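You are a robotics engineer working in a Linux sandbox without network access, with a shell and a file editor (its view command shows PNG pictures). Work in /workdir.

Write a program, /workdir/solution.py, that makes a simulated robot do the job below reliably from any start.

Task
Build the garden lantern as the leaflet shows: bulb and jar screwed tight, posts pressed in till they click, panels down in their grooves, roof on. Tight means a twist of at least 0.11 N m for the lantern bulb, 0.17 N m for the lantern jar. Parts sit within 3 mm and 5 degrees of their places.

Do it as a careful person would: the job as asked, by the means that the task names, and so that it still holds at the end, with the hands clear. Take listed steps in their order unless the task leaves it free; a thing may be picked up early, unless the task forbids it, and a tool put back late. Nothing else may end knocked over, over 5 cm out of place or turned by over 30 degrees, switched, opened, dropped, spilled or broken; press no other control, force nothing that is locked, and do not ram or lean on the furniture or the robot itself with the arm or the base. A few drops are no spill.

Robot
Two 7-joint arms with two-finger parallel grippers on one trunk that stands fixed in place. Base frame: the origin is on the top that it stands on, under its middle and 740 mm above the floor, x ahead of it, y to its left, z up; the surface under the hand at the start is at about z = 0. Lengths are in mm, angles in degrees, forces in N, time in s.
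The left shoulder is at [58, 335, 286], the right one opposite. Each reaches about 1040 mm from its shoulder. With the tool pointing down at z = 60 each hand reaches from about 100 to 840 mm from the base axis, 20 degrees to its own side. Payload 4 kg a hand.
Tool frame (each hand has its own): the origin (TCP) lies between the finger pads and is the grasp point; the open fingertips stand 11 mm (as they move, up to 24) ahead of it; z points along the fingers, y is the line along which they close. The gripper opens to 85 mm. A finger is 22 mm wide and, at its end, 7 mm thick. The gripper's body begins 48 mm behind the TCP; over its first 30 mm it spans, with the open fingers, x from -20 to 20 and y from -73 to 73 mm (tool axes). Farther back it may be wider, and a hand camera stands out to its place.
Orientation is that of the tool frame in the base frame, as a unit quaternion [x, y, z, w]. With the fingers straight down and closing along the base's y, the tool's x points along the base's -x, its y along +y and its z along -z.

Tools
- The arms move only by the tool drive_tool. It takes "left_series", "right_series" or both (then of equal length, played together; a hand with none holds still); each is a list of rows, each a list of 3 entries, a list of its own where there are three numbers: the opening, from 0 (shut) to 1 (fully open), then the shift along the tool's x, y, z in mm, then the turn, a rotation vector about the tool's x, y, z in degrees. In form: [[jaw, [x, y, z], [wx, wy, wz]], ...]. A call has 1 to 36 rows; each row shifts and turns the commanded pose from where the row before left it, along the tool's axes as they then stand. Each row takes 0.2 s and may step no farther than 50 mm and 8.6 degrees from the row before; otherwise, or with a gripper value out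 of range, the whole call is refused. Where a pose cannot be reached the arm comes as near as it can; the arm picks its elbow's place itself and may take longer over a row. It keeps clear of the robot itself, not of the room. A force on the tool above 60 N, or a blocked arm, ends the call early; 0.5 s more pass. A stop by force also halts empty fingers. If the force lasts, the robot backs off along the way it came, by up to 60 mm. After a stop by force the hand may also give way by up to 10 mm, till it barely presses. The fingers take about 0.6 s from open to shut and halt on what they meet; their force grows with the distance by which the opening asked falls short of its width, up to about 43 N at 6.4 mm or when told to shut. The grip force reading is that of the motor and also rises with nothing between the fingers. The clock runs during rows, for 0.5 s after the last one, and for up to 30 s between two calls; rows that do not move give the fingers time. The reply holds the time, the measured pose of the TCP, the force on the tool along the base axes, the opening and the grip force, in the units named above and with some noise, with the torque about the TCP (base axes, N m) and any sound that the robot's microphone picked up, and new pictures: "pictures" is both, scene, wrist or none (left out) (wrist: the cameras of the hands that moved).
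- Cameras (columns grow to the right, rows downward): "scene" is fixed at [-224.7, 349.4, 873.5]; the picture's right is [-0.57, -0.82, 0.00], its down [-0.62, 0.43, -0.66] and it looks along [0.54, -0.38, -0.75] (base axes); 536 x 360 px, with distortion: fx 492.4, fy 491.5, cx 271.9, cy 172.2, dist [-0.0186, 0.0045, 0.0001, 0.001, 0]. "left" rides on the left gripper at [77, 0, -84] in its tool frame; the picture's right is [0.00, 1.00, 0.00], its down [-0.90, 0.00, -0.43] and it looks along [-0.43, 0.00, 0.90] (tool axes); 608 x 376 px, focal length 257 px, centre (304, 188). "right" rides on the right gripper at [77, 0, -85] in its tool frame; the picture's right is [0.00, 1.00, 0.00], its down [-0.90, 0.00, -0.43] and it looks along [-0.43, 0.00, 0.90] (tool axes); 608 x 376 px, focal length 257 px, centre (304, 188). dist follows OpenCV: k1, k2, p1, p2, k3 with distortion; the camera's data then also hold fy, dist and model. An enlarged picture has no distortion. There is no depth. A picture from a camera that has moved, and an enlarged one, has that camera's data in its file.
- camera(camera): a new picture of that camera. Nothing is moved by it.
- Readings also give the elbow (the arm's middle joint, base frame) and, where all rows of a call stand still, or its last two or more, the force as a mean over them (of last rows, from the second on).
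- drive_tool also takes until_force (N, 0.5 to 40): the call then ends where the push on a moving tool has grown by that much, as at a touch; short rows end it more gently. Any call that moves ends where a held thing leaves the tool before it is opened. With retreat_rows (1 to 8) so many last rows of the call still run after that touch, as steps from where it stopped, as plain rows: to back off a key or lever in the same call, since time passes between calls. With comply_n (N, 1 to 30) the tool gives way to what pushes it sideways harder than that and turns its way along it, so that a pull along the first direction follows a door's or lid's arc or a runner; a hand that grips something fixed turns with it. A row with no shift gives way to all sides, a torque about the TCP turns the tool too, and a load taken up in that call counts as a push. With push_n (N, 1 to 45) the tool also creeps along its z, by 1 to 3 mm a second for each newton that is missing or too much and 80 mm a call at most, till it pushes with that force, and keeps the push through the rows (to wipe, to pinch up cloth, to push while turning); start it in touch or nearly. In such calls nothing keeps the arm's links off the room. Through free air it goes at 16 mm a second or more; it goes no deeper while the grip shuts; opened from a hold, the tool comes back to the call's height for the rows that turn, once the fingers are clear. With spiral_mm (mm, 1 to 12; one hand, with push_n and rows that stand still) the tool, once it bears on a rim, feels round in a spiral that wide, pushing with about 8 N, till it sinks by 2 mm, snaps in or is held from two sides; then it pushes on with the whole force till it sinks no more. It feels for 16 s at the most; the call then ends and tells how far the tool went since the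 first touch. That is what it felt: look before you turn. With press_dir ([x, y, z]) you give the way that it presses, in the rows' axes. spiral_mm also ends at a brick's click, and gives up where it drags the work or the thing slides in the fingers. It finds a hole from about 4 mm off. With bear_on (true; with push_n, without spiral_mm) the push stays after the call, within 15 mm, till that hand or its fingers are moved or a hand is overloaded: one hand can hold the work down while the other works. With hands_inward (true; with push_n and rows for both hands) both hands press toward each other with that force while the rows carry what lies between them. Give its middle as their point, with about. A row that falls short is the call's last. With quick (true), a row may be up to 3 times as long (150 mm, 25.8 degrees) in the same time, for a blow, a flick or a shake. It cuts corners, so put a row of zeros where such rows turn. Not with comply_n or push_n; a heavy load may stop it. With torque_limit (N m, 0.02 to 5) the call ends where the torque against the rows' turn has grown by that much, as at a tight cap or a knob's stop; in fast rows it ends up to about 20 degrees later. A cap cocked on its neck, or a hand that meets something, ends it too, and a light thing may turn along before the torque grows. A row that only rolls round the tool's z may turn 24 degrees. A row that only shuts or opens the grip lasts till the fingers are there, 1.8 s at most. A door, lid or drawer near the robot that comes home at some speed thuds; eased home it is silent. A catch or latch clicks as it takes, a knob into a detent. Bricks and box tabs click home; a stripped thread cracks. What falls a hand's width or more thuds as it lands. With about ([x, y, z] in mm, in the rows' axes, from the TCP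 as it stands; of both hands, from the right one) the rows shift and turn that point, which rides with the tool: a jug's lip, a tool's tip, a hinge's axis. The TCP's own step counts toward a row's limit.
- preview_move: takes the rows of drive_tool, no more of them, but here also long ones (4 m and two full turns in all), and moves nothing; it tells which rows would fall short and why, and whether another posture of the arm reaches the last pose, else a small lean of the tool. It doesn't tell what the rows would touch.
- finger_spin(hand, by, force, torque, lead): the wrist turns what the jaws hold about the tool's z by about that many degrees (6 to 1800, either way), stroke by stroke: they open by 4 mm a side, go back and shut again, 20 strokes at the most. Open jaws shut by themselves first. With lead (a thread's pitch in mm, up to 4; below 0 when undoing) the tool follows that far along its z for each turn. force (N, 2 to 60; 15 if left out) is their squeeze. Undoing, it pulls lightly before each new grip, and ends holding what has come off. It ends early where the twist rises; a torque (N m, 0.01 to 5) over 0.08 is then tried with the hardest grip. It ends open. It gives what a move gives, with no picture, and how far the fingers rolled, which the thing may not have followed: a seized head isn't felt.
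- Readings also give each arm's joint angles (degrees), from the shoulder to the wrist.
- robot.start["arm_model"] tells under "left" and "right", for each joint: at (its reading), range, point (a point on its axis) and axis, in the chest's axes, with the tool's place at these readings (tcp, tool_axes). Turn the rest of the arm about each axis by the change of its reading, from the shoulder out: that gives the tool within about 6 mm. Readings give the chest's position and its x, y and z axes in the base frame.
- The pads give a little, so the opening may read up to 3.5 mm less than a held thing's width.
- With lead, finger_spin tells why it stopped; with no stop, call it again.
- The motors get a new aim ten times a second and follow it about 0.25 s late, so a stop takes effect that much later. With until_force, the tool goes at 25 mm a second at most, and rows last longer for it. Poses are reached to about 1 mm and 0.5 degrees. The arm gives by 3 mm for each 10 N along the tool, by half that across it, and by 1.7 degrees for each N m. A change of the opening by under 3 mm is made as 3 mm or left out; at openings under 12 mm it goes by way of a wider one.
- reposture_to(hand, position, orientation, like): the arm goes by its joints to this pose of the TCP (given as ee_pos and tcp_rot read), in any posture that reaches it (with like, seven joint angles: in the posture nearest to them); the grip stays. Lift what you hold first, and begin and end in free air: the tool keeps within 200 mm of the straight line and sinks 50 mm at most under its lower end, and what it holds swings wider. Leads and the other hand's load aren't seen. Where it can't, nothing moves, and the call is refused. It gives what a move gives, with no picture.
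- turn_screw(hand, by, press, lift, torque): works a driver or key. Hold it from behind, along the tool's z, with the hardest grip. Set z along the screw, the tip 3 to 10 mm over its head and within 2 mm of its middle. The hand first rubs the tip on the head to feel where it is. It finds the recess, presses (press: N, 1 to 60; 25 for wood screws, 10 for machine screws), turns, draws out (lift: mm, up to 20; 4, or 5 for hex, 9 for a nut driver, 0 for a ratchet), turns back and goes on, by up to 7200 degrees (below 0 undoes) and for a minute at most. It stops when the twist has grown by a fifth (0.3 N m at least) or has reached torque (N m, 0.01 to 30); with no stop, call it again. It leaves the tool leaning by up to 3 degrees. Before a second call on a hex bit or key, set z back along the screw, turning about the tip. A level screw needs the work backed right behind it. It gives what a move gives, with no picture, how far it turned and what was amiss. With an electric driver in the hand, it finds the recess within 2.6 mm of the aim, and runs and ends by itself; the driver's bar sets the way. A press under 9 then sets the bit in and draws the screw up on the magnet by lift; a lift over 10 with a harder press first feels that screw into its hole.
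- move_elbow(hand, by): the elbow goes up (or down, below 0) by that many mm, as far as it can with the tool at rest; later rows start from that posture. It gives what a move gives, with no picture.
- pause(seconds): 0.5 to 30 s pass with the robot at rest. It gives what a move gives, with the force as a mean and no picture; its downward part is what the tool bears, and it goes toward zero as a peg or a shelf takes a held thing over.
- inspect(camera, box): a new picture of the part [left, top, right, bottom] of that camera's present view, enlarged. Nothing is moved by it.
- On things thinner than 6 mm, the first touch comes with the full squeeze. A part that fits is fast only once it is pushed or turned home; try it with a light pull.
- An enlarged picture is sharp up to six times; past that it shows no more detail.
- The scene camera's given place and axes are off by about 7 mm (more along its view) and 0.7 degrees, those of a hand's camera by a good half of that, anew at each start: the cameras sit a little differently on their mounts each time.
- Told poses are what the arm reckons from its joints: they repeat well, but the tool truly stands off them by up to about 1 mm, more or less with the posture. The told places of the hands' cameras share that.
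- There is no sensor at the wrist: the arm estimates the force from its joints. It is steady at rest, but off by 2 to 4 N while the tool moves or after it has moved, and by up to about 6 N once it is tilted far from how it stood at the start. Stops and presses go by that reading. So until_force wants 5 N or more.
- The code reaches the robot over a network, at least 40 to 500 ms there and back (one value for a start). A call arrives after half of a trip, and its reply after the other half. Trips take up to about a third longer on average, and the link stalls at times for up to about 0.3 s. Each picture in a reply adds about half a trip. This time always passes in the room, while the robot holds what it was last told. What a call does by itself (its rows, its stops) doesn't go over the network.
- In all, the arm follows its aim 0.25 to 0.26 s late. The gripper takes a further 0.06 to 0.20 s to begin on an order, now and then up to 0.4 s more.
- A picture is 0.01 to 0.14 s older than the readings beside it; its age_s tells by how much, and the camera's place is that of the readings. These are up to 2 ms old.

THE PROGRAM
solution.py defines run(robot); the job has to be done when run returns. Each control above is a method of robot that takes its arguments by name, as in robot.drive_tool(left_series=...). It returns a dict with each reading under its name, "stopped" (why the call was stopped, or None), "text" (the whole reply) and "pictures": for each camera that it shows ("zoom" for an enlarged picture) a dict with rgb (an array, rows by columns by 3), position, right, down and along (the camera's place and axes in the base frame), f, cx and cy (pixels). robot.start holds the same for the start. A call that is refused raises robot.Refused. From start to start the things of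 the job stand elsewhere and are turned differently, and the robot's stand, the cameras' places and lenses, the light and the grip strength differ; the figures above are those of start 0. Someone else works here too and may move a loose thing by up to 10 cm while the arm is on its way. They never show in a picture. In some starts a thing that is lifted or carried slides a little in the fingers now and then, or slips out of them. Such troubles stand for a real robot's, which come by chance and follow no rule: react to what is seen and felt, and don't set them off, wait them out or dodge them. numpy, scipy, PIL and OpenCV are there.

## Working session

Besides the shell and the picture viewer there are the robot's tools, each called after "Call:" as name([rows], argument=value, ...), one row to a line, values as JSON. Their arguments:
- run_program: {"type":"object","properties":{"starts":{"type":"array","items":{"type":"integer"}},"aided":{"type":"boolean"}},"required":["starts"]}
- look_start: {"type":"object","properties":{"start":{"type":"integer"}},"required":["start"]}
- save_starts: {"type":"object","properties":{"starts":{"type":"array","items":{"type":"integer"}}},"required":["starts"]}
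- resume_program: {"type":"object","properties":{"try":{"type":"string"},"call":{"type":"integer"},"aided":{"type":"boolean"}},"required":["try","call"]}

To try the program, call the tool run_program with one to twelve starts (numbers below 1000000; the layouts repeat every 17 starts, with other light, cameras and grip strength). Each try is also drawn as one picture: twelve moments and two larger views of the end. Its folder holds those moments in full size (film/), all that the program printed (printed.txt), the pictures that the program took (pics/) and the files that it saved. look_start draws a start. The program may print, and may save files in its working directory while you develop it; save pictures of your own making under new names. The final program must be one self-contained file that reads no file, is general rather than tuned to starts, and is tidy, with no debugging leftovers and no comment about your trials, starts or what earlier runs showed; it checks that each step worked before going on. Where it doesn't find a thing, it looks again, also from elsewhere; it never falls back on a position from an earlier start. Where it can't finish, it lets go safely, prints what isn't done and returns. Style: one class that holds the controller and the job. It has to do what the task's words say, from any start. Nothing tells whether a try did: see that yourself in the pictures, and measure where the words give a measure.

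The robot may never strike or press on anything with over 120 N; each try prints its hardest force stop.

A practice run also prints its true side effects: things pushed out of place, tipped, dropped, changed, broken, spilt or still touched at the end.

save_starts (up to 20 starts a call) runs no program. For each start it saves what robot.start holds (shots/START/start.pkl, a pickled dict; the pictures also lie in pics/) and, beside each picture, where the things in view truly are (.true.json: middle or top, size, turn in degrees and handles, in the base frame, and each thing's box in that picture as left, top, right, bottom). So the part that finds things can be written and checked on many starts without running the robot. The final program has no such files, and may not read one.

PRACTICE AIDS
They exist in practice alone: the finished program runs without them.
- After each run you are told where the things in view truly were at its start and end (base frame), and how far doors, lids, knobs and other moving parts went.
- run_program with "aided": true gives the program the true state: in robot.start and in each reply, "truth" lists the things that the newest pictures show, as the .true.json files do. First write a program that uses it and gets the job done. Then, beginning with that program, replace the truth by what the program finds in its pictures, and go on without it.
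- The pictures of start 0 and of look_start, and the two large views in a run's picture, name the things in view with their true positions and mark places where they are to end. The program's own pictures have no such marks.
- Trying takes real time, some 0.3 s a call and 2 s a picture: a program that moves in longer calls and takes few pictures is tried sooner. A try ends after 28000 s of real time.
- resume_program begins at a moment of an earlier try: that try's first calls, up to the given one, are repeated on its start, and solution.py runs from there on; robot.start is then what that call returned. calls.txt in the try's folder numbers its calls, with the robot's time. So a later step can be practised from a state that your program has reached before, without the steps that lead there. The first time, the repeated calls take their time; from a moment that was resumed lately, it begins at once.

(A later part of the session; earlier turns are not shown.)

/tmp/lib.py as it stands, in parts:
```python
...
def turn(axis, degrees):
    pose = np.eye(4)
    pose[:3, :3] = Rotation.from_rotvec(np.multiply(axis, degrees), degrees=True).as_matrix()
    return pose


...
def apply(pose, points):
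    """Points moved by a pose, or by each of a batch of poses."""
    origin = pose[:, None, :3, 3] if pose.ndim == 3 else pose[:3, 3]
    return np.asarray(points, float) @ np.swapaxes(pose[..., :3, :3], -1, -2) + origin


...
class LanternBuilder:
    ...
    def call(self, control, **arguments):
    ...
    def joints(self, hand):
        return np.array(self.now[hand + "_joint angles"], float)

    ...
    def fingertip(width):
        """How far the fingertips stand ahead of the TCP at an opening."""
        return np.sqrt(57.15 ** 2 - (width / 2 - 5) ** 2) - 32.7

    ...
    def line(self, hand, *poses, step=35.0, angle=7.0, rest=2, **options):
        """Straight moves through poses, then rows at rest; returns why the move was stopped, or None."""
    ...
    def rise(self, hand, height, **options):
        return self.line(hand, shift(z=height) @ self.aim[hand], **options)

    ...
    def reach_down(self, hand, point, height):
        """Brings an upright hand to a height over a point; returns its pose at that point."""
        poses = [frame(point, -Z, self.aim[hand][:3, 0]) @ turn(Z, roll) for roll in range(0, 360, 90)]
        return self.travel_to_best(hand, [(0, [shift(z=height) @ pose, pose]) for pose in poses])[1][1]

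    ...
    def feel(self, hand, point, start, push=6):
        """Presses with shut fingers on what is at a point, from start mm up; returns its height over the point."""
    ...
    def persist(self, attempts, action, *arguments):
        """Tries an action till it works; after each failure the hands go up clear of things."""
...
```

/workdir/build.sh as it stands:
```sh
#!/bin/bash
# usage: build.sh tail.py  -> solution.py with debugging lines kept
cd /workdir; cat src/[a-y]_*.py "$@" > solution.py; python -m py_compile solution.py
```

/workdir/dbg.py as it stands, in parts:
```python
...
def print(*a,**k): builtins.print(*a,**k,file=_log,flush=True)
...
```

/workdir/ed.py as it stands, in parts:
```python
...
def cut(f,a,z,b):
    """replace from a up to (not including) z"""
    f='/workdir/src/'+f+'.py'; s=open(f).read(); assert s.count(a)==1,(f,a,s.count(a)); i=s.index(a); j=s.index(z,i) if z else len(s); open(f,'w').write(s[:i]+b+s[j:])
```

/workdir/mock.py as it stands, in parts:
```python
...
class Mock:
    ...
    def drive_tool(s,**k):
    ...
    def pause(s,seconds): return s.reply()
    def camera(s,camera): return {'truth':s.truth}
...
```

Call:
resume_program(try="049_start121", call=140, aided=true)

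```text
start 121: the program ran to its end; ended at 470 s after 83 calls; force stops 0; side effects: none; picture: runs/053_start121/film.png
truly, at the start (base frame, mm): lantern plinth middle [233.0, -8.0, 40.0], turned -141.0 degrees; pierced panel middle [182.0, 261.0, 65.0], turned -92.0 degrees; pierced panel middle [242.0, 259.0, 65.0], turned -92.0 degrees; pierced panel middle [302.0, 257.0, 65.0], turned -92.0 degrees; pierced panel middle [362.0, 255.0, 65.0], turned -92.0 degrees; lantern roof middle [325.0, -190.0, 45.0], turned 85.0 degrees; lantern bulb middle [168.0, 147.0, 24.0], turned -25.0 degrees; lantern jar middle [323.0, 127.0, 35.0], turned -64.0 degrees; grooved post middle [195.0, -209.0, 77.0], turned -90.0 degrees; grooved post middle [195.0, -263.0, 77.0], turned -90.0 degrees; grooved post middle [195.0, -317.0, 77.0], turned -90.0 degrees; grooved post middle [195.0, -371.0, 77.0], turned -90.0 degrees; lantern leaflet middle [560.0, -29.0, 133.0], turned -91.0 degrees; panel board middle [271.0, 213.0, 16.0], turned -92.0 degrees; post board middle [290.0, -290.0, 14.0], turned -90.0 degrees
truly, at the end (base frame, mm): lantern plinth middle [233.0, -8.0, 40.0], turned -141.0 degrees; pierced panel middle [182.0, 261.0, 65.0], turned -92.0 degrees; pierced panel middle [242.0, 259.0, 65.0], turned -92.0 degrees; pierced panel middle [302.0, 257.0, 65.0], turned -92.0 degrees; pierced panel middle [362.0, 255.0, 65.0], turned -92.0 degrees; lantern roof middle [325.0, -190.0, 45.0], turned 85.0 degrees; lantern bulb middle [233.0, -8.0, 91.0], turned -3.0 degrees; lantern jar middle [323.0, 127.0, 35.0], turned -64.0 degrees; grooved post middle [195.0, -209.0, 77.0], turned -90.0 degrees; grooved post middle [195.0,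 -263.0, 77.0], turned -90.0 degrees; grooved post middle [195.0, -317.0, 77.0], turned -90.0 degrees; grooved post middle [195.0, -371.0, 77.0], turned -90.0 degrees; panel board middle [271.0, 213.0, 16.0], turned -92.0 degrees; post board middle [290.0, -290.0, 14.0], turned -90.0 degrees; lantern leaflet middle [560.0, -29.0, 133.0], turned -91.0 degrees
right [233.3, -8.5, 113.4] 45.1
[('plinth', -141.0), ('bulb', -3.0), ('jar', -64.0)]
free -2 j7 -69.9 Tz 0.11 mean 0.1 Fz -0.3 None
free 1 j7 -70.6 Tz 0.08 mean 0.074 Fz -1.4 None
free 1 j7 -71.4 Tz 0.09 mean 0.086 Fz -0.2 None
shut 0 j7 -71.4 Tz 0.11 mean 0.12 Fz -0.3 None
turn 1.5 j7 -71.9 Tz 0.48 mean 0.298 Fz 21.6 None
turn 1.5 j7 -73.4 Tz 0.47 mean 0.424 Fz 19.1 None
[('plinth', -141.0), ('bulb', -3.0), ('jar', -64.0)]
turn 1.5 j7 -74.3 Tz 0.46 mean 0.476 Fz 19.8 None
turn 1.5 j7 -75.5 Tz 0.47 mean 0.346 Fz 21.3 None
[('plinth', -141.0), ('bulb', -3.0), ('jar', -64.0)]
turn 1.5 j7 -77.2 Tz 0.43 mean 0.374 Fz 19.3 None
turn 1.5 j7 -78.1 Tz 0.34 mean 0.224 Fz 19.2 None
[('plinth', -141.0), ('bulb', -3.0), ('jar', -64.0)]
turn 1.5 j7 -79.5 Tz 0.3 mean 0.232 Fz 18.9 None
turn 1.5 j7 -80.9 Tz 0.25 mean 0.224 Fz 19.9 None
[('plinth', -141.0), ('bulb', -3.0), ('jar', -64.0)]
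open 0 j7 -80.9 Tz -0.01 mean -0.018 Fz -0.8 None
```

```bash
cd /workdir && cat > probe2.py <<'EOF'
import numpy as np
def run(robot):
    s=robot.start
    hand=min(('left','right'),key=lambda h:s[h+'_ee_pos'][2])
    w=s[hand+'_grip_width']/85
    kind='jar' if w>0.6 else 'bulb'
    print(hand,kind,[l for l in s['text'].split('\n') if not l.startswith(('clock','left','right','chest'))])
    def tz():
        return float(np.mean([robot.pause(seconds=0.5)[hand+'_torque'][2] for _ in range(3)]))
    def tru():
        ts=robot.camera(camera=hand).get('truth',[])
        return [t.get('turn') for t in ts if any(k in t['name'] for k in('plinth',kind))]
    def go(jaw,deg,**k):
        n=max(1,int(abs(deg)/0.5))
        return robot.drive_tool(**{hand+'_series':[[jaw,[0,0,0],[0,0,0]]]*(5 if k else 1)+[[jaw,[0,0,0],[0,0,deg/n]]]*n+[[jaw,[0,0,0],[0,0,0]]]*2},**k)
    print(tru())
    for i in range(9):
        go(0,0); a=tz()
        r=go(0,4,push_n=20,bear_on=True); b=r[hand+'_torque'][2]
        go(w,0); c=tz()
        print(tru(),'before %.2f held %.2f after %.2f net %.2f'%(a,b,c,b-c),r['text'].partition('heard:')[2][:40])
EOF
sed -i "s/t.get('turn') for/t.get('turn',t.get('yaw')) for/" probe2.py; cp probe2.py solution.py
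python - <<'EOF'
import glob,re
for d in sorted(glob.glob('runs/050_*')+glob.glob('runs/047_*')):
    L=[l.split() for l in open(d+'/calls.txt')]
    t=[float(l[1]) for l in L]; n=[l[3] for l in L]
    out=[]
    for i,x in enumerate(n):
        if x=='finger_spin':
            s=[];j=i+2
            while j<len(t) and len(s)<7:
                s.append(round(t[j]-t[j-1],1))
                if j+2<len(t) and t[j+2]-t[j+1]>2.25: break
                j+=3
            out.append(s)
    print(d[5:],out)
EOF
```

```text
047_start125 [[11.0, 2.4, 2.4], [5.6, 10.1, 2.9, 2.3]]
047_start126 [[8.3, 2.2, 2.3], [10.6, 3.5, 4.4]]
047_start127 [[9.4, 2.2, 2.2], [9.4, 7.9, 2.4, 2.2]]
047_start128 [[11.2, 2.9, 2.3], [10.3, 4.4, 2.3, 1.5]]
047_start129 [[4.4, 5.3, 2.4, 3.8], [5.0, 11.0, 2.3, 2.3]]
047_start130 [[9.8, 2.2, 2.2], [10.3, 5.3, 3.8, 2.2, 3.9]]
047_start131 [[12.4, 4.3, 2.3], [9.0, 3.1, 4.5]]
047_start132 [[10.4, 2.6, 2.5], [10.6, 8.0, 2.3, 2.3, 4.0]]
047_start133 [[9.7, 2.6, 2.6], [8.0]]
047_start134 [[4.3, 2.3], [7.8, 2.5, 7.7, 2.2, 2.2]]
047_start135 [[11.8, 2.7, 2.6], [7.7, 5.8, 6.1, 2.4, 2.4]]
047_start136 [[6.4, 5.5, 4.1, 2.4], [12.0, 5.3, 2.4, 2.3]]
050_start137 [[10.6, 3.9, 2.3], [10.5, 7.8, 2.4, 2.4]]
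050_start138 [[5.6, 7.3, 2.5, 2.5], [11.1, 5.5, 2.5, 2.5]]
050_start139 [[11.4, 2.7, 2.4], [11.5, 5.4, 2.4, 2.4]]
050_start140 [[3.6, 10.6, 2.4, 2.3], [7.0, 6.5, 5.8]]
050_start141 [[8.6, 11.5, 2.4, 2.3], [7.4, 5.4, 6.9, 2.3, 2.2, 4.0]]
050_start142 [[8.1, 6.5, 2.4, 2.5], [9.4, 8.6, 2.4, 2.4]]
050_start143 [[2.3, 5.5, 9.3, 2.4, 2.2], [8.1, 11.8, 2.4, 2.3]]
050_start144 [[8.7, 5.8, 2.5, 2.4], [9.1, 3.2]]
050_start145 [[8.2, 5.5, 7.7, 2.2, 2.3], [6.7, 10.6, 2.7, 2.3]]
050_start146 [[4.4, 6.0, 12.7, 2.1, 4.9], [4.3, 10.8, 2.4, 2.2, 1.6]]
050_start147 [[11.7, 2.6, 2.4], [10.9, 5.4, 2.3, 2.3]]
050_start148 [[7.1, 11.1, 2.8, 3.0], [8.3, 4.8, 2.7]]
```

Call:
resume_program(try="049_start130", call=184, aided=true)

```text
start 130: the program ran to its end; ended at 569 s after 91 calls; force stops 0; side effects: gl jar is still touched; picture: runs/054_start130/film.png
truly, at the start (base frame, mm): lantern plinth middle [340.0, -50.0, 40.0], turned -37.0 degrees; pierced panel middle [229.0, 259.0, 65.0], turned -90.0 degrees; pierced panel middle [289.0, 259.0, 65.0], turned -90.0 degrees; pierced panel middle [349.0, 259.0, 65.0], turned -90.0 degrees; pierced panel middle [409.0, 259.0, 65.0], turned -90.0 degrees; lantern roof middle [347.0, -396.0, 45.0], turned -170.0 degrees; lantern bulb middle [228.0, 110.0, 24.0], turned 108.0 degrees; lantern jar middle [433.0, 37.0, 26.0], turned -85.0 degrees; grooved post middle [211.0, -226.0, 77.0], turned -97.0 degrees; grooved post middle [205.0, -279.0, 77.0], turned -97.0 degrees; grooved post middle [199.0, -333.0, 77.0], turned -97.0 degrees; grooved post middle [193.0, -387.0, 77.0], turned -97.0 degrees; lantern leaflet middle [606.0, -76.0, 133.0], turned -91.0 degrees; panel board middle [319.0, 214.0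, 16.0], turned -90.0 degrees; post board middle [297.0, -317.0, 14.0], turned -97.0 degrees
truly, at the end (base frame, mm): lantern plinth middle [340.0, -50.0, 40.0], turned -37.0 degrees; pierced panel middle [229.0, 259.0, 65.0], turned -90.0 degrees; pierced panel middle [289.0, 259.0, 65.0], turned -90.0 degrees; pierced panel middle [349.0, 259.0, 65.0], turned -90.0 degrees; pierced panel middle [409.0, 259.0, 65.0], turned -90.0 degrees; lantern roof middle [347.0, -396.0, 45.0], turned -170.0 degrees; lantern jar middle [340.0, -50.0, 97.0], turned 129.0 degrees; grooved post middle [211.0, -226.0, 77.0], turned -97.0 degrees; grooved post middle [205.0, -279.0, 77.0], turned -97.0 degrees; grooved post middle [199.0, -333.0, 77.0], turned -97.0 degrees; grooved post middle [193.0, -387.0, 77.0], turned -97.0 degrees; lantern leaflet middle [606.0, -76.0, 133.0], turned -91.0 degrees; panel board middle [319.0, 214.0, 16.0], turned -90.0 degrees; post board middle [297.0, -317.0, 14.0], turned -97.0 degrees
right jar ['fingers rolled: 143.0', 'strokes: 3', 'stopped: the twist at the wrist rose to the torque asked for']
[-37.0, 148.0]
[-37.0, 145.0] before -0.12 held 0.12 after -0.03 net 0.15 
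[-37.0, 142.0] before -0.03 held 0.15 after 0.01 net 0.14 
[-37.0, 140.0] before -0.01 held 0.30 after 0.13 net 0.17 
[-37.0, 137.0] before 0.08 held 0.35 after -0.07 net 0.42 
[-37.0, 134.0] before -0.08 held 0.30 after 0.01 net 0.29 
[-37.0, 130.0] before 0.02 held 0.29 after -0.01 net 0.30 
[-37.0, 129.0] before -0.01 held 0.61 after 0.58 net 0.03 
[-37.0, 129.0] before 0.54 held 0.78 after 0.51 net 0.27 
[-37.0, 129.0] before 0.47 held 0.85 after 0.45 net 0.40
```

Call:
resume_program(try="049_start130", call=111, aided=true)

```text
start 130: the program ran to its end; ended at 412 s after 91 calls; force stops 1, the hardest at 60 N; side effects: gl foot is still touched; picture: runs/055_start130/film.png
truly, at the start (base frame, mm): lantern plinth middle [340.0, -50.0, 40.0], turned -37.0 degrees; pierced panel middle [229.0, 259.0, 65.0], turned -90.0 degrees; pierced panel middle [289.0, 259.0, 65.0], turned -90.0 degrees; pierced panel middle [349.0, 259.0, 65.0], turned -90.0 degrees; pierced panel middle [409.0, 259.0, 65.0], turned -90.0 degrees; lantern roof middle [347.0, -396.0, 45.0], turned -170.0 degrees; lantern bulb middle [228.0, 110.0, 24.0], turned 108.0 degrees; lantern jar middle [433.0, 37.0, 26.0], turned -85.0 degrees; grooved post middle [211.0, -226.0, 77.0], turned -97.0 degrees; grooved post middle [205.0, -279.0, 77.0], turned -97.0 degrees; grooved post middle [199.0, -333.0, 77.0], turned -97.0 degrees; grooved post middle [193.0, -387.0, 77.0], turned -97.0 degrees; lantern leaflet middle [606.0, -76.0, 133.0], turned -91.0 degrees; panel board middle [319.0, 214.0, 16.0], turned -90.0 degrees; post board middle [297.0, -317.0, 14.0], turned -97.0 degrees
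truly, at the end (base frame, mm): lantern plinth middle [341.0, -51.0, 40.0], turned -39.0 degrees; pierced panel middle [229.0, 259.0, 65.0], turned -90.0 degrees; pierced panel middle [289.0, 259.0, 65.0], turned -90.0 degrees; pierced panel middle [349.0, 259.0, 65.0], turned -90.0 degrees; pierced panel middle [409.0, 259.0, 65.0], turned -90.0 degrees; lantern roof middle [347.0, -396.0, 45.0], turned -170.0 degrees; lantern bulb middle [341.0, -51.0, 91.0], turned -73.0 degrees; lantern jar middle [433.0, 37.0, 26.0], turned -85.0 degrees; grooved post middle [211.0, -226.0, 77.0], turned -97.0 degrees; grooved post middle [205.0, -279.0, 77.0], turned -97.0 degrees; grooved post middle [199.0, -333.0, 77.0], turned -97.0 degrees; grooved post middle [193.0, -387.0, 77.0], turned -97.0 degrees; lantern leaflet middle [606.0, -76.0, 133.0], turned -91.0 degrees; post board middle [297.0, -317.0, 14.0], turned -97.0 degrees; panel board middle [319.0, 214.0, 16.0], turned -90.0 degrees
right bulb ['fingers rolled: 662.0', 'strokes: 6', 'stopped: the twist at the wrist rose to the torque asked for']
[-37.0, -58.0]
[-37.0, -62.0] before 0.09 held 0.22 after 0.15 net 0.07 
[-37.0, -65.0] before 0.16 held 0.24 after 0.13 net 0.11 
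[-37.0, -67.0] before 0.09 held 0.14 after 0.07 net 0.07 
[-37.0, -71.0] before 0.06 held 0.27 after 0.11 net 0.16 
[-37.0, -71.0] before 0.10 held 0.54 after 0.23 net 0.31 
[-36.0, -70.0] before 0.22 held 1.16 after 0.16 net 1.00 
[-38.0, -71.0] before 0.16 held 0.07 after 0.13 net -0.06 
[-38.0, -72.0] before 0.17 held 0.34 after 0.24 net 0.10 
[-39.0, -73.0] before 0.12 held 1.54 after 0.59 net 0.95
```

```bash
cd /workdir && grep finger_spin -A9 runs/047_start134/calls.txt | head -10; cp probe.py solution.py; grep -n "def screw" -A30 src/h_job.py; cat ed.py; cat src/z_run.py; grep -n "def rows" -A22 src/c_arm.py
```

```text
124 308.1 s finger_spin
125 309.5 s drive_tool
126 313.8 s drive_tool
127 315.0 s drive_tool
128 316.4 s drive_tool
129 318.7 s drive_tool
130 319.9 s drive_tool
131 322.3 s drive_tool
132 326.2 s drive_tool
133 327.6 s drive_tool
93:    def screw(self, hand, kind, seat):
94-        """Runs a part down its thread, then tightens it under a push that keeps the plinth from turning along."""
95-        grip, fitting = GRIPS[kind], FITTINGS[kind]
96-        height = SHAPES[kind].high[2] - grip.depth + self.fingertip(grip.width) + fitting.rest
97-        pose = self.reach_down(hand, apply(self.plinth.pose @ seat, Z * height), grip.depth + 20)
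98-        self.grip(hand, grip.width + 14)
99-        self.line(hand, pose, step=4, until_force=10)
100-        for _ in range(4):
101-            self.call("finger_spin", hand=hand, by=900, force=20, torque=0.1, lead=3)
102-            self.aim[hand], self.opening[hand] = self.pose(hand), self.width(hand)
103-            balks = 0
104-            for _ in range(6):
105-                if abs(self.grip(hand, 0) - grip.width) > 3:
106-                    self.grip(hand, grip.width + 14)
107-                    raise RuntimeError(f"the {kind} is not felt in its place")
108-                before = self.pose(hand)
109-                stop = self.line(hand, *[self.aim[hand]] * 5, self.aim[hand] @ turn(Z, 15), angle=0.5, rest=0,
110-                                 push_n=20, torque_limit=fitting.twist)
111-                turned = gap(before, self.pose(hand))[1]
112-                print('tighten', kind, round(turned, 1), self.now[hand + '_torque'], bool(stop))  #DBG
113-                self.grip(hand, grip.width + 14)
114-                balks = balks + 1 if stop and "torque" in stop and turned < 4 else 0
115-                if balks == 2:
116-                    self.rise(hand, grip.depth + 30, step=10)
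117-                    return
118-        raise RuntimeError(f"the {kind} does not get tight")
119-
120-    def feel(self, hand, point, start, push=6):
121-        """Presses with shut fingers on what is at a point, from start mm up; returns its height over the point."""
122-        pose = self.reach_down(hand, point + Z * self.fingertip(0), start)
123-        self.grip(hand, 0)
def sub(f,a,b):
    f='/workdir/src/'+f+'.py'; s=open(f).read(); assert s.count(a)==1,(f,a,s.count(a)); open(f,'w').write(s.replace(a,b))
def cut(f,a,z,b):
    """replace from a up to (not including) z"""
    f='/workdir/src/'+f+'.py'; s=open(f).read(); assert s.count(a)==1,(f,a,s.count(a)); i=s.index(a); j=s.index(z,i) if z else len(s); open(f,'w').write(s[:i]+b+s[j:])


def run(robot):
    LanternBuilder(robot).build()
279:    def rows(self, hand, poses, step, angle):
280-        rows, last = [], self.aim[hand]
281-        for goal in poses:
282-            for pose in between(last, goal, step, angle):
283-                change = inverse(last) @ pose
284-                rows.append([self.opening[hand] / FULL_OPEN, change[:3, 3].tolist(), rotvec(change).tolist()])
285-                last = pose
286-        return rows
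287-
288-    def line(self, hand, *poses, step=35.0, angle=7.0, rest=2, **options):
289-        """Straight moves through poses, then rows at rest; returns why the move was stopped, or None."""
290-        rows = self.rows(hand, poses + poses[-1:] * rest, step, angle)
291-        for first in range(0, len(rows), 36):
292-            self.call("drive_tool", **{hand + "_series": rows[first:first + 36]}, **options)
293-            if self.now["stopped"]:
294-                break
295-        far, turned = gap(self.pose(hand), poses[-1])
296-        on_course = not self.now["stopped"] and not {"push_n", "comply_n"} & set(options) and far < 15 and turned < 4
297-        self.aim[hand] = poses[-1] if on_course else self.pose(hand)
298-        return self.now["stopped"]
299-
300-    def settle(self, hand, pose):
301-        """Moves gently to a pose near by and makes up for what the arm falls short."""
```

Call:
resume_program(try="047_start134", call=130, aided=true)

```text
start 134: the program ran to its end; ended at 429 s after 83 calls; force stops 0; side effects: none; picture: runs/056_start134/film.png
truly, at the start (base frame, mm): lantern plinth middle [299.0, 4.0, 40.0], turned -166.0 degrees; pierced panel middle [195.0, 282.0, 65.0], turned -90.0 degrees; pierced panel middle [255.0, 282.0, 65.0], turned -90.0 degrees; pierced panel middle [315.0, 282.0, 65.0], turned -90.0 degrees; pierced panel middle [375.0, 281.0, 65.0], turned -90.0 degrees; lantern roof middle [329.0, -196.0, 45.0], turned 142.0 degrees; lantern bulb middle [78.0, 99.0, 16.0], turned 48.0 degrees; lantern jar middle [304.0, 101.0, 27.0], turned -14.0 degrees; grooved post middle [197.0, -151.0, 77.0], turned -94.0 degrees; grooved post middle [194.0, -205.0, 77.0], turned -94.0 degrees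; grooved post middle [190.0, -258.0, 77.0], turned -94.0 degrees; grooved post middle [186.0, -312.0, 77.0], turned -94.0 degrees; lantern leaflet middle [563.0, 66.0, 133.0], turned -89.0 degrees; panel board middle [284.0, 237.0, 16.0], turned -90.0 degrees; post board middle [286.0, -238.0, 14.0], turned -94.0 degrees
truly, at the end (base frame, mm): lantern plinth middle [299.0, 5.0, 40.0], turned -166.0 degrees; pierced panel middle [195.0, 283.0, 65.0], turned -90.0 degrees; pierced panel middle [255.0, 282.0, 65.0], turned -90.0 degrees; pierced panel middle [315.0, 282.0, 65.0], turned -90.0 degrees; pierced panel middle [375.0, 282.0, 65.0], turned -90.0 degrees; lantern roof middle [329.0, -196.0, 45.0], turned 142.0 degrees; lantern bulb middle [299.0, 5.0, 91.0], turned -42.0 degrees; lantern jar middle [304.0, 101.0, 27.0], turned -21.0 degrees; panel board middle [284.0, 237.0, 16.0], turned -90.0 degrees; post board middle [286.0, -238.0, 14.0], turned -94.0 degrees; lantern leaflet middle [563.0, 66.0, 133.0], turned -89.0 degrees
right [298.8, 5.0, 112.5] 45.2
[('plinth', -166.0), ('bulb', -42.0), ('jar', -19.0)]
free -2 j7 -128.6 Tz 0.11 mean 0.112 Fz -0.9 None
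free 1 j7 -129.2 Tz 0.28 mean 0.274 Fz -0.9 None
free 1 j7 -130.1 Tz 0.27 mean 0.262 Fz -2.0 None
shut 0 j7 -130.1 Tz 0.21 mean 0.216 Fz -1.4 None
turn 1.5 j7 -130.3 Tz 0.44 mean 0.276 Fz 19.6 None
turn 1.5 j7 -131.8 Tz 0.42 mean 0.398 Fz 18.4 None
[('plinth', -166.0), ('bulb', -42.0), ('jar', -19.0)]
turn 1.5 j7 -133.1 Tz 0.35 mean 0.272 Fz 21.4 None
turn 1.5 j7 -134.2 Tz 0.26 mean 0.214 Fz 22.1 None
[('plinth', -166.0), ('bulb', -42.0), ('jar', -20.0)]
turn 1.5 j7 -135.8 Tz 0.47 mean 0.45 Fz 19.4 None
turn 1.5 j7 -137.3 Tz 0.41 mean 0.324 Fz 20.3 None
[('plinth', -166.0), ('bulb', -42.0), ('jar', -20.0)]
turn 1.5 j7 -138.3 Tz 0.23 mean 0.074 Fz 21.0 None
turn 1.5 j7 -139.1 Tz 0.22 mean 0.094 Fz 18.7 None
[('plinth', -166.0), ('bulb', -42.0), ('jar', -21.0)]
open 0 j7 -138.8 Tz 0.18 mean 0.18 Fz -1.6 None
```

```bash
cd /workdir && python - <<'EOF'
from ed import *
cut('h_job','    def screw(self, hand, kind, seat):','    def feel(self','''    def tighten(self, hand, kind):
        """Turns a part on in slow strokes, under a push that keeps the plinth from turning along; tells if it is tight.

        The twist is estimated from the joints and may end a stroke early. So five strokes have to balk at it, or three
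        once the hand has turned farther than a thread takes to draw up."""
        width, first, balks = GRIPS[kind].width, self.pose(hand), 0
        for _ in range(12):
            if abs(self.grip(hand, 0) - width) > 3:
                self.grip(hand, width + 14)
                raise RuntimeError(f"the {kind} is not felt in its place")
            before = self.pose(hand)
            stop = self.line(hand, *[self.aim[hand]] * 5, self.aim[hand] @ turn(Z, 15), angle=0.5, rest=0,
                             push_n=20, torque_limit=FITTINGS[kind].twist)
            balks += bool(stop) and "torque" in stop and gap(before, self.pose(hand))[1] < 4
            dbg = round(gap(before, self.pose(hand))[1], 1), self.now[hand + '_torque'][2], bool(stop)  #DBG
            self.grip(hand, width + 14)
            turned = gap(first, self.pose(hand))[1]
            print('tighten', kind, *dbg, 'sum %.1f' % turned, 'off', (self.pose(hand) - first)[:3, 3].round(1), 'j7', self.joints(hand)[6], yaws(self, hand, kind))  #DBG
            if balks >= (5 if turned < 30 else 3):
                return True
            if turned > 75:
                break
        return False

    def screw(self, hand, kind, seat):
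        """Runs a part down its thread and tightens it."""
        grip = GRIPS[kind]
        height = SHAPES[kind].high[2] - grip.depth + self.fingertip(grip.width) + FITTINGS[kind].rest
        pose = self.reach_down(hand, apply(self.plinth.pose @ seat, Z * height), grip.depth + 20)
        self.grip(hand, grip.width + 14)
        self.line(hand, pose, step=4, until_force=10)
        for _ in range(4):
            self.call("finger_spin", hand=hand, by=900, force=20, torque=0.1, lead=3)
            self.aim[hand], self.opening[hand] = self.pose(hand), self.width(hand)
            print('tighten spin', kind, yaws(self, hand, kind))  #DBG
            if self.tighten(hand, kind):
                self.rise(hand, grip.depth + 30, step=10)
                return
        raise RuntimeError(f"the {kind} does not get tight")

''')
EOF
cat >> dbg.py <<'EOF'
def yaws(b,h,kind):
    if 'truth' not in b.start: return ''
    return [t.get('turn',t.get('yaw')) for t in b.robot.camera(camera=h).get('truth',[]) if any(k in t['name'] for k in('plinth',kind))]
EOF
cat > t30.py <<'EOF'

def run(robot):
    b=LanternBuilder(robot)
    ok=b.persist(4,b.look_round)
    while ok and b.done<2: ok=b.persist(12,b.add_part)
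    builtins.print('done',b.done)
EOF
./build.sh dbg.py t30.py
```

```text
(no output)
```

Call:
run_program(starts=[130,134,143,146,140,121], aided=true)

```text
start 130: the program ran to its end; ended at 539 s after 231 calls; force stops 0; side effects: none; picture: runs/057_start130/film.png
truly, at the start (base frame, mm): lantern plinth middle [340.0, -50.0, 40.0], turned -37.0 degrees; pierced panel middle [229.0, 259.0, 65.0], turned -90.0 degrees; pierced panel middle [289.0, 259.0, 65.0], turned -90.0 degrees; pierced panel middle [349.0, 259.0, 65.0], turned -90.0 degrees; pierced panel middle [409.0, 259.0, 65.0], turned -90.0 degrees; lantern roof middle [347.0, -396.0, 45.0], turned -170.0 degrees; lantern bulb middle [228.0, 110.0, 24.0], turned 108.0 degrees; lantern jar middle [433.0, 37.0, 26.0], turned -85.0 degrees; grooved post middle [211.0, -226.0, 77.0], turned -97.0 degrees; grooved post middle [205.0, -279.0, 77.0], turned -97.0 degrees; grooved post middle [199.0, -333.0, 77.0], turned -97.0 degrees; grooved post middle [193.0, -387.0, 77.0], turned -97.0 degrees; lantern leaflet middle [606.0, -76.0, 133.0], turned -91.0 degrees; panel board middle [319.0, 214.0, 16.0], turned -90.0 degrees; post board middle [297.0, -317.0, 14.0], turned -97.0 degrees
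truly, at the end (base frame, mm): lantern plinth middle [340.0, -50.0, 40.0], turned -37.0 degrees; pierced panel middle [229.0, 259.0, 65.0], turned -90.0 degrees; pierced panel middle [289.0, 259.0, 65.0], turned -90.0 degrees; pierced panel middle [349.0, 259.0, 65.0], turned -90.0 degrees; lantern roof middle [347.0, -396.0, 45.0], turned -170.0 degrees; lantern jar middle [340.0, -50.0, 97.0], turned -96.0 degrees; grooved post middle [211.0, -226.0, 77.0], turned -97.0 degrees; grooved post middle [205.0, -279.0, 77.0], turned -97.0 degrees; grooved post middle [199.0, -333.0, 77.0], turned -97.0 degrees; grooved post middle [193.0, -387.0, 77.0], turned -97.0 degrees; lantern leaflet middle [606.0, -76.0, 133.0], turned -91.0 degrees; post board middle [297.0, -317.0, 14.0], turned -97.0 degrees; panel board middle [319.0, 214.0, 16.0], turned -90.0 degrees
done 2

start 134: the program ran to its end; ended at 941 s after 407 calls; force stops 0; side effects: none; picture: runs/057_start134/film.png
truly, at the start (base frame, mm): lantern plinth middle [299.0, 4.0, 40.0], turned -166.0 degrees; pierced panel middle [195.0, 282.0, 65.0], turned -90.0 degrees; pierced panel middle [255.0, 282.0, 65.0], turned -90.0 degrees; pierced panel middle [315.0, 282.0, 65.0], turned -90.0 degrees; pierced panel middle [375.0, 281.0, 65.0], turned -90.0 degrees; lantern roof middle [329.0, -196.0, 45.0], turned 142.0 degrees; lantern bulb middle [78.0, 99.0, 16.0], turned 48.0 degrees; lantern jar middle [304.0, 101.0, 27.0], turned -14.0 degrees; grooved post middle [197.0, -151.0, 77.0], turned -94.0 degrees; grooved post middle [194.0, -205.0, 77.0], turned -94.0 degrees; grooved post middle [190.0, -258.0, 77.0], turned -94.0 degrees; grooved post middle [186.0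, -312.0, 77.0], turned -94.0 degrees; lantern leaflet middle [563.0, 66.0, 133.0], turned -89.0 degrees; panel board middle [284.0, 237.0, 16.0], turned -90.0 degrees; post board middle [286.0, -238.0, 14.0], turned -94.0 degrees
truly, at the end (base frame, mm): lantern plinth middle [299.0, 5.0, 40.0], turned -166.0 degrees; pierced panel middle [195.0, 283.0, 65.0], turned -90.0 degrees; pierced panel middle [255.0, 282.0, 65.0], turned -90.0 degrees; pierced panel middle [315.0, 282.0, 65.0], turned -90.0 degrees; pierced panel middle [375.0, 282.0, 65.0], turned -90.0 degrees; lantern roof middle [329.0, -196.0, 45.0], turned 142.0 degrees; lantern jar middle [299.0, 5.0, 97.0], turned 45.0 degrees; grooved post middle [197.0, -151.0, 77.0], turned -94.0 degrees; grooved post middle [194.0, -205.0, 77.0], turned -94.0 degrees; grooved post middle [190.0, -258.0, 77.0], turned -94.0 degrees; grooved post middle [186.0, -312.0, 77.0], turned -94.0 degrees; lantern leaflet middle [563.0, 66.0, 133.0], turned -89.0 degrees; panel board middle [284.0, 237.0, 16.0], turned -90.0 degrees; post board middle [286.0, -238.0, 14.0], turned -94.0 degrees
done 2

start 143: the program ran to its end; ended at 581 s after 244 calls; force stops 0; side effects: none; picture: runs/057_start143/film.png
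truly, at the start (base frame, mm): lantern plinth middle [270.0, -40.0, 40.0], turned 32.0 degrees; pierced panel middle [242.0, 248.0, 65.0], turned -92.0 degrees; pierced panel middle [302.0, 245.0, 65.0], turned -92.0 degrees; pierced panel middle [362.0, 243.0, 65.0], turned -92.0 degrees; pierced panel middle [422.0, 240.0, 65.0], turned -92.0 degrees; lantern roof middle [364.0, -378.0, 45.0], turned -25.0 degrees; lantern bulb middle [299.0, 349.0, 14.0], turned 104.0 degrees; lantern jar middle [202.0, 126.0, 35.0], turned 1.0 degrees; grooved post middle [208.0, -240.0, 77.0], turned -77.0 degrees; grooved post middle [221.0, -292.0, 77.0], turned -77.0 degrees; grooved post middle [234.0, -345.0, 77.0], turned -77.0 degrees; grooved post middle [246.0, -397.0, 77.0], turned -77.0 degrees; lantern leaflet middle [606.0, -40.0, 133.0], turned -89.0 degrees; panel board middle [330.0, 199.0, 16.0], turned -92.0 degrees; post board middle [320.0, -297.0, 14.0], turned -77.0 degrees
truly, at the end (base frame, mm): lantern plinth middle [271.0, -40.0, 40.0], turned 32.0 degrees; pierced panel middle [242.0, 248.0, 65.0], turned -92.0 degrees; pierced panel middle [302.0, 245.0, 65.0], turned -92.0 degrees; pierced panel middle [362.0, 243.0, 65.0], turned -92.0 degrees; pierced panel middle [422.0, 240.0, 65.0], turned -92.0 degrees; lantern roof middle [364.0, -378.0, 45.0], turned -25.0 degrees; lantern jar middle [271.0, -40.0, 97.0], turned -45.0 degrees; grooved post middle [208.0, -240.0, 77.0], turned -77.0 degrees; grooved post middle [221.0, -292.0, 77.0], turned -77.0 degrees; grooved post middle [234.0, -345.0, 77.0], turned -77.0 degrees; grooved post middle [246.0, -397.0, 77.0], turned -77.0 degrees; panel board middle [330.0, 199.0, 16.0], turned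 -92.0 degrees; post board middle [320.0, -297.0, 14.0], turned -77.0 degrees; lantern leaflet middle [606.0, -40.0, 133.0], turned -89.0 degrees
done 2

start 146: the program ran to its end; ended at 597 s after 262 calls; force stops 0; side effects: none; picture: runs/057_start146/film.png
truly, at the start (base frame, mm): lantern plinth middle [273.0, -12.0, 40.0], turned -104.0 degrees; pierced panel middle [235.0, 260.0, 65.0], turned -90.0 degrees; pierced panel middle [295.0, 259.0, 65.0], turned -90.0 degrees; pierced panel middle [355.0, 259.0, 65.0], turned -90.0 degrees; pierced panel middle [415.0, 259.0, 65.0], turned -90.0 degrees; lantern roof middle [371.0, -233.0, 45.0], turned -131.0 degrees; lantern bulb middle [205.0, 143.0, 25.0], turned 99.0 degrees; lantern jar middle [607.0, 213.0, 26.0], turned 174.0 degrees; grooved post middle [241.0, -219.0, 77.0], turned -90.0 degrees; grooved post middle [242.0, -273.0, 77.0], turned -90.0 degrees; grooved post middle [242.0, -327.0, 77.0], turned -90.0 degrees; grooved post middle [242.0, -381.0, 77.0], turned -90.0 degrees; lantern leaflet middle [604.0, -45.0, 133.0], turned -87.0 degrees; panel board middle [325.0, 214.0, 16.0], turned -90.0 degrees; post board middle [337.0, -300.0, 14.0], turned -90.0 degrees
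truly, at the end (base frame, mm): lantern plinth middle [273.0, -13.0, 40.0], turned -104.0 degrees; pierced panel middle [235.0, 260.0, 65.0], turned -90.0 degrees; pierced panel middle [295.0, 259.0, 65.0], turned -90.0 degrees; pierced panel middle [355.0, 259.0, 65.0], turned -90.0 degrees; pierced panel middle [415.0, 259.0, 65.0], turned -90.0 degrees; lantern roof middle [371.0, -233.0, 45.0], turned -131.0 degrees; lantern jar middle [273.0, -13.0, 97.0], turned -54.0 degrees; grooved post middle [241.0, -219.0, 77.0], turned -90.0 degrees; grooved post middle [242.0, -273.0, 77.0], turned -90.0 degrees; grooved post middle [242.0, -327.0, 77.0], turned -90.0 degrees; grooved post middle [242.0, -381.0, 77.0], turned -90.0 degrees; panel board middle [325.0, 214.0, 16.0], turned -90.0 degrees; lantern leaflet middle [604.0, -45.0, 133.0], turned -87.0 degrees; post board middle [337.0, -300.0, 14.0], turned -90.0 degrees
done 2

start 140: the program ran to its end; ended at 578 s after 237 calls; force stops 0; side effects: none; picture: runs/057_start140/film.png
truly, at the start (base frame, mm): lantern plinth middle [298.0, 92.0, 40.0], turned -120.0 degrees; pierced panel middle [228.0, 373.0, 65.0], turned -83.0 degrees; pierced panel middle [287.0, 381.0, 65.0], turned -83.0 degrees; pierced panel middle [347.0, 389.0, 65.0], turned -83.0 degrees; pierced panel middle [406.0, 397.0, 65.0], turned -83.0 degrees; lantern roof middle [375.0, -140.0, 45.0], turned 48.0 degrees; lantern bulb middle [474.0, 226.0, 15.0], turned -38.0 degrees; lantern jar middle [371.0, 276.0, 57.0], turned -83.0 degrees; grooved post middle [239.0, -126.0, 77.0], turned -94.0 degrees; grooved post middle [236.0, -180.0, 77.0], turned -94.0 degrees; grooved post middle [232.0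, -234.0, 77.0], turned -94.0 degrees; grooved post middle [229.0, -288.0, 77.0], turned -94.0 degrees; lantern leaflet middle [608.0, 51.0, 133.0], turned -88.0 degrees; post board middle [329.0, -213.0, 14.0], turned -94.0 degrees; panel board middle [323.0, 340.0, 16.0], turned -83.0 degrees
truly, at the end (base frame, mm): lantern plinth middle [298.0, 92.0, 40.0], turned -120.0 degrees; pierced panel middle [228.0, 373.0, 65.0], turned -83.0 degrees; pierced panel middle [287.0, 381.0, 65.0], turned -83.0 degrees; pierced panel middle [347.0, 389.0, 65.0], turned -83.0 degrees; pierced panel middle [406.0, 397.0, 65.0], turned -83.0 degrees; lantern roof middle [375.0, -140.0, 45.0], turned 48.0 degrees; lantern jar middle [298.0, 92.0, 97.0], turned -23.0 degrees; grooved post middle [239.0, -126.0, 77.0], turned -94.0 degrees; grooved post middle [236.0, -180.0, 77.0], turned -94.0 degrees; grooved post middle [232.0, -234.0, 77.0], turned -94.0 degrees; grooved post middle [229.0, -288.0, 77.0], turned -94.0 degrees; lantern leaflet middle [608.0, 51.0, 133.0], turned -88.0 degrees; panel board middle [323.0, 340.0, 16.0], turned -83.0 degrees; post board middle [329.0, -213.0, 14.0], turned -94.0 degrees
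done 2

start 121: the program ran to its end; ended at 624 s after 267 calls; force stops 0; side effects: none; picture: runs/057_start121/film.png
truly, at the start (base frame, mm): lantern plinth middle [233.0, -8.0, 40.0], turned -141.0 degrees; pierced panel middle [182.0, 261.0, 65.0], turned -92.0 degrees; pierced panel middle [242.0, 259.0, 65.0], turned -92.0 degrees; pierced panel middle [302.0, 257.0, 65.0], turned -92.0 degrees; pierced panel middle [362.0, 255.0, 65.0], turned -92.0 degrees; lantern roof middle [325.0, -190.0, 45.0], turned 85.0 degrees; lantern bulb middle [168.0, 147.0, 24.0], turned -25.0 degrees; lantern jar middle [323.0, 127.0, 35.0], turned -64.0 degrees; grooved post middle [195.0, -209.0, 77.0], turned -90.0 degrees; grooved post middle [195.0, -263.0, 77.0], turned -90.0 degrees; grooved post middle [195.0, -317.0, 77.0], turned -90.0 degrees; grooved post middle [195.0, -371.0, 77.0], turned -90.0 degrees; lantern leaflet middle [560.0, -29.0, 133.0], turned -91.0 degrees; panel board middle [271.0, 213.0, 16.0], turned -92.0 degrees; post board middle [290.0, -290.0, 14.0], turned -90.0 degrees
truly, at the end (base frame, mm): lantern plinth middle [233.0, -8.0, 40.0], turned -141.0 degrees; pierced panel middle [182.0, 261.0, 65.0], turned -92.0 degrees; pierced panel middle [242.0, 259.0, 65.0], turned -92.0 degrees; pierced panel middle [302.0, 257.0, 65.0], turned -92.0 degrees; pierced panel middle [362.0, 255.0, 65.0], turned -92.0 degrees; lantern roof middle [325.0, -190.0, 45.0], turned 85.0 degrees; lantern jar middle [233.0, -8.0, 97.0], turned 7.0 degrees; grooved post middle [195.0, -209.0, 77.0], turned -90.0 degrees; grooved post middle [195.0, -263.0, 77.0], turned -90.0 degrees; grooved post middle [195.0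, -317.0, 77.0], turned -90.0 degrees; grooved post middle [195.0, -371.0, 77.0], turned -90.0 degrees; panel board middle [271.0, 213.0, 16.0], turned -92.0 degrees; lantern leaflet middle [560.0, -29.0, 133.0], turned -91.0 degrees; post board middle [290.0, -290.0, 14.0], turned -90.0 degrees
done 2
```

```bash
cd /workdir; for d in runs/057_*; do echo == $d; grep "tighten\|^At " $d/log.txt | sed 's/tighten //'; done
```

```text
== runs/057_start121
spin bulb [-141.0, 8.0]
bulb 2.2 0.12 True sum 2.1 off [-0.1  0.   0.1] j7 -61.7 [-141.0, 6.0]
bulb 9.8 0.13 True sum 11.9 off [-0.2 -0.1  0. ] j7 -70.0 [-141.0, -2.0]
bulb 0.2 0.15 True sum 12.0 off [-0.1 -0.1  0. ] j7 -70.1 [-141.0, -2.0]
bulb 0.1 0.14 True sum 12.0 off [-0.1 -0.1  0.1] j7 -70.2 [-141.0, -2.0]
bulb 0.1 0.13 True sum 12.1 off [-0.1 -0.1  0.1] j7 -70.3 [-141.0, -2.0]
bulb 0.2 0.14 True sum 12.2 off [ 0.  -0.1  0.2] j7 -70.4 [-141.0, -2.0]
spin jar [-141.0, 26.0]
jar 7.6 0.01 True sum 7.6 off [ 0.  -0.1 -0.1] j7 -78.2 [-141.0, 18.0]
jar 6.6 0.03 True sum 14.2 off [ 0.  -0.2 -0.1] j7 -84.0 [-141.0, 12.0]
jar 4.8 -0.07 True sum 19.0 off [ 0.  -0.2 -0.1] j7 -88.2 [-141.0, 7.0]
jar 0.1 -0.03 True sum 19.1 off [ 0.  -0.2  0. ] j7 -88.3 [-141.0, 7.0]
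jar 0.1 -0.02 True sum 19.1 off [ 0.  -0.2  0. ] j7 -88.3 [-141.0, 7.0]
jar 0.0 -0.02 True sum 19.1 off [ 0.  -0.2  0.1] j7 -88.4 [-141.0, 7.0]
jar 0.0 -0.02 True sum 19.1 off [ 0.  -0.2  0.1] j7 -88.5 [-141.0, 7.0]
jar 0.0 -0.02 True sum 19.1 off [-0.1 -0.2  0.2] j7 -88.5 [-141.0, 7.0]
== runs/057_start130
spin bulb [-37.0, -58.0]
bulb 14.5 0.28 False sum 14.6 off [ 0.1 -0.1 -0.2] j7 -65.2 [-37.0, -70.0]
bulb 1.9 0.15 True sum 16.6 off [ 0.2  0.  -0.2] j7 -66.5 [-37.0, -71.0]
bulb 0.4 0.16 True sum 16.9 off [ 0.3 -0.1 -0.3] j7 -66.9 [-37.0, -71.0]
bulb 0.4 0.16 True sum 17.3 off [ 0.4 -0.1 -0.3] j7 -67.2 [-37.0, -71.0]
bulb 0.2 0.15 True sum 17.4 off [ 0.4 -0.1 -0.3] j7 -67.3 [-37.0, -71.0]
bulb 0.2 0.14 True sum 17.6 off [ 0.5 -0.2 -0.4] j7 -67.4 [-37.0, -71.0]
spin jar [-37.0, -79.0]
jar 10.0 0.22 True sum 10.0 off [ 0.   0.  -0.1] j7 -123.4 [-37.0, -89.0]
jar 6.9 0.19 True sum 16.9 off [ 0.   0.1 -0.2] j7 -129.1 [-37.0, -96.0]
jar 0.0 0.18 True sum 16.9 off [ 0.   0.1 -0.2] j7 -129.0 [-37.0, -96.0]
jar 0.0 0.19 True sum 16.9 off [ 0.   0.1 -0.1] j7 -128.9 [-37.0, -96.0]
jar 0.0 0.2 True sum 16.9 off [ 0.   0.2 -0.1] j7 -128.9 [-37.0, -96.0]
jar 0.0 0.18 True sum 16.9 off [ 0.   0.2 -0.1] j7 -128.8 [-37.0, -96.0]
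jar 0.0 0.17 True sum 16.9 off [0.  0.3 0. ] j7 -128.8 [-37.0, -96.0]
== runs/057_start134
spin bulb [-166.0, -29.0]
bulb 3.8 0.22 True sum 3.8 off [-0.1  0.   0. ] j7 -50.1 [-166.0, -32.0]
bulb 11.6 0.22 True sum 15.4 off [-0.2  0.1 -0.4] j7 -60.1 [-166.0, -42.0]
bulb 0.5 0.17 True sum 15.9 off [-0.2  0.1 -0.4] j7 -60.5 [-166.0, -42.0]
bulb 0.5 0.11 True sum 16.4 off [-0.2  0.1 -0.4] j7 -61.0 [-166.0, -42.0]
bulb 0.5 0.08 True sum 16.8 off [-0.2  0.1 -0.5] j7 -61.5 [-166.0, -42.0]
bulb 0.5 0.17 True sum 17.3 off [ 0.   0.2 -0.6] j7 -62.0 [-166.0, -42.0]
At 436 s: the jar had to be slid clear.
At  ['add_part', 'fetch', 'pick']
At 535 s: the jar does not lie as it did.
At  ['add_part', 'fetch', 'pick']
At 658 s: the jar has left the right hand.
At  ['add_part', 'fetch', 'pick', 'line', 'call']
spin jar [-166.0, 63.0]
jar 3.9 -0.11 True sum 3.9 off [ 0.4  0.  -1.6] j7 -43.9 [-166.0, 61.0]
jar 1.4 0.0 True sum 5.3 off [ 0.6 -0.3 -3. ] j7 -44.8 [-166.0, 61.0]
jar 4.1 0.25 True sum 9.4 off [ 0.6 -0.4 -3.2] j7 -48.2 [-166.0, 56.0]
jar 8.4 0.29 True sum 17.8 off [ 0.5 -0.5 -3.3] j7 -55.4 [-166.0, 48.0]
jar 7.2 0.25 True sum 25.0 off [ 0.6 -0.5 -5.4] j7 -61.9 [-166.0, 45.0]
jar 0.1 0.31 True sum 25.1 off [ 0.6 -0.4 -5.4] j7 -62.1 [-166.0, 45.0]
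jar 0.3 0.28 True sum 25.4 off [ 0.7 -0.4 -5.5] j7 -62.4 [-166.0, 45.0]
jar 0.0 0.27 True sum 25.4 off [ 0.7 -0.4 -5.5] j7 -62.5 [-166.0, 45.0]
== runs/057_start140
spin bulb [-120.0, -118.0]
bulb 8.3 0.01 True sum 8.3 off [ 0.  -0.2  0.1] j7 -131.1 [-120.0, -126.0]
bulb 0.8 0.11 True sum 8.9 off [ 0.  -0.2  0.2] j7 -131.7 [-120.0, -127.0]
bulb 5.0 -0.04 True sum 13.7 off [-0.1 -0.4  0.2] j7 -135.7 [-120.0, -132.0]
bulb 0.2 -0.05 True sum 13.7 off [-0.1 -0.4  0.3] j7 -135.5 [-120.0, -132.0]
bulb 0.0 0.05 True sum 13.6 off [-0.1 -0.5  0.4] j7 -135.4 [-120.0, -132.0]
bulb 0.2 0.02 True sum 13.6 off [-0.1 -0.5  0.4] j7 -135.4 [-120.0, -132.0]
bulb 0.1 0.02 True sum 13.6 off [ 0.  -0.5  0.5] j7 -135.3 [-120.0, -132.0]
spin jar [-120.0, -5.0]
jar 14.5 0.29 False sum 14.5 off [-0.1  0.  -0.1] j7 85.3 [-120.0, -20.0]
jar 3.7 0.04 True sum 18.0 off [-0.1  0.  -0.2] j7 88.5 [-120.0, -23.0]
jar 0.0 0.01 True sum 17.9 off [-0.1  0.  -0.2] j7 88.5 [-120.0, -23.0]
jar 0.0 0.02 True sum 17.9 off [-0.1  0.  -0.1] j7 88.6 [-120.0, -23.0]
jar 0.0 0.01 True sum 17.9 off [-0.1  0.  -0.1] j7 88.7 [-120.0, -23.0]
jar 0.0 0.0 True sum 17.8 off [-0.1  0.  -0.1] j7 88.8 [-120.0, -23.0]
== runs/057_start143
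spin bulb [32.0, -38.0]
bulb 9.2 0.03 True sum 9.2 off [-0.1  0.  -0.1] j7 -53.5 [32.0, -46.0]
bulb 1.3 0.15 True sum 10.4 off [-0.1  0.1 -0.1] j7 -54.7 [32.0, -46.0]
bulb 5.0 0.16 True sum 15.4 off [-0.1  0.1 -0.2] j7 -58.9 [32.0, -50.0]
bulb 0.3 0.05 True sum 15.8 off [-0.1  0.1 -0.2] j7 -59.2 [32.0, -50.0]
bulb 0.3 0.05 True sum 16.0 off [-0.1  0.1 -0.2] j7 -59.5 [32.0, -50.0]
bulb 0.4 0.03 True sum 16.3 off [ 0.   0.1 -0.3] j7 -59.7 [32.0, -50.0]
bulb 0.3 0.02 True sum 16.6 off [ 0.   0.1 -0.3] j7 -59.8 [32.0, -50.0]
spin jar [32.0, -27.0]
jar 8.3 0.21 True sum 8.3 off [ 0.   0.  -0.3] j7 -59.3 [32.0, -35.0]
jar 8.7 0.08 True sum 17.0 off [ 0.3 -0.3 -1.3] j7 -67.0 [32.0, -43.0]
jar 3.2 0.17 True sum 20.2 off [ 0.2 -0.1 -2. ] j7 -70.1 [32.0, -45.0]
jar 0.3 0.08 True sum 20.5 off [ 0.2 -0.1 -2.1] j7 -70.6 [32.0, -45.0]
jar 1.0 0.21 True sum 21.4 off [ 0.2 -0.2 -2.8] j7 -71.7 [32.0, -45.0]
jar 3.6 0.11 True sum 24.6 off [ 0.4 -0.2 -5.3] j7 -75.0 [32.0, -45.0]
jar 0.7 -0.2 True sum 24.8 off [ 0.3 -0.1 -5.5] j7 -75.2 [32.0, -45.0]
== runs/057_start146
spin bulb [-104.0, -155.0]
bulb 4.2 0.09 True sum 4.2 off [ 0.  -0.1 -0.1] j7 -71.7 [-104.0, -159.0]
bulb 14.2 0.25 False sum 18.4 off [ 0.1 -0.5 -1.5] j7 -83.1 [-104.0, -167.0]
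bulb 7.6 -0.02 True sum 26.0 off [ 0.1 -0.3 -3. ] j7 -89.0 [-104.0, -167.0]
bulb 0.3 -0.09 True sum 26.2 off [ 0.1 -0.3 -3.1] j7 -89.1 [-104.0, -167.0]
bulb 0.2 -0.07 True sum 26.4 off [ 0.  -0.3 -3.1] j7 -89.0 [-104.0, -167.0]
bulb 0.2 -0.1 True sum 26.5 off [ 0.  -0.4 -3.2] j7 -89.1 [-104.0, -167.0]
bulb 0.1 -0.12 True sum 26.6 off [ 0.  -0.4 -3.2] j7 -89.1 [-104.0, -167.0]
bulb 0.2 -0.04 True sum 26.7 off [ 0.  -0.4 -3.3] j7 -89.0 [-104.0, -167.0]
spin jar [-104.0, -36.0]
jar 14.3 0.33 False sum 14.3 off [-0.1  0.  -0.2] j7 -50.3 [-104.0, -50.0]
jar 4.0 0.02 True sum 18.4 off [ 0.   0.  -0.2] j7 -53.9 [-104.0, -54.0]
jar 0.0 0.01 True sum 18.4 off [-0.1  0.  -0.1] j7 -54.0 [-104.0, -54.0]
jar 0.0 0.02 True sum 18.4 off [-0.1  0.1 -0.1] j7 -54.1 [-104.0, -54.0]
jar 0.0 0.0 True sum 18.4 off [-0.1  0.1 -0.1] j7 -54.1 [-104.0, -54.0]
jar 0.0 0.02 True sum 18.4 off [-0.1  0.1  0. ] j7 -54.2 [-104.0, -54.0]
jar 0.0 0.02 True sum 18.4 off [-0.1  0.1  0. ] j7 -54.3 [-104.0, -54.0]
```

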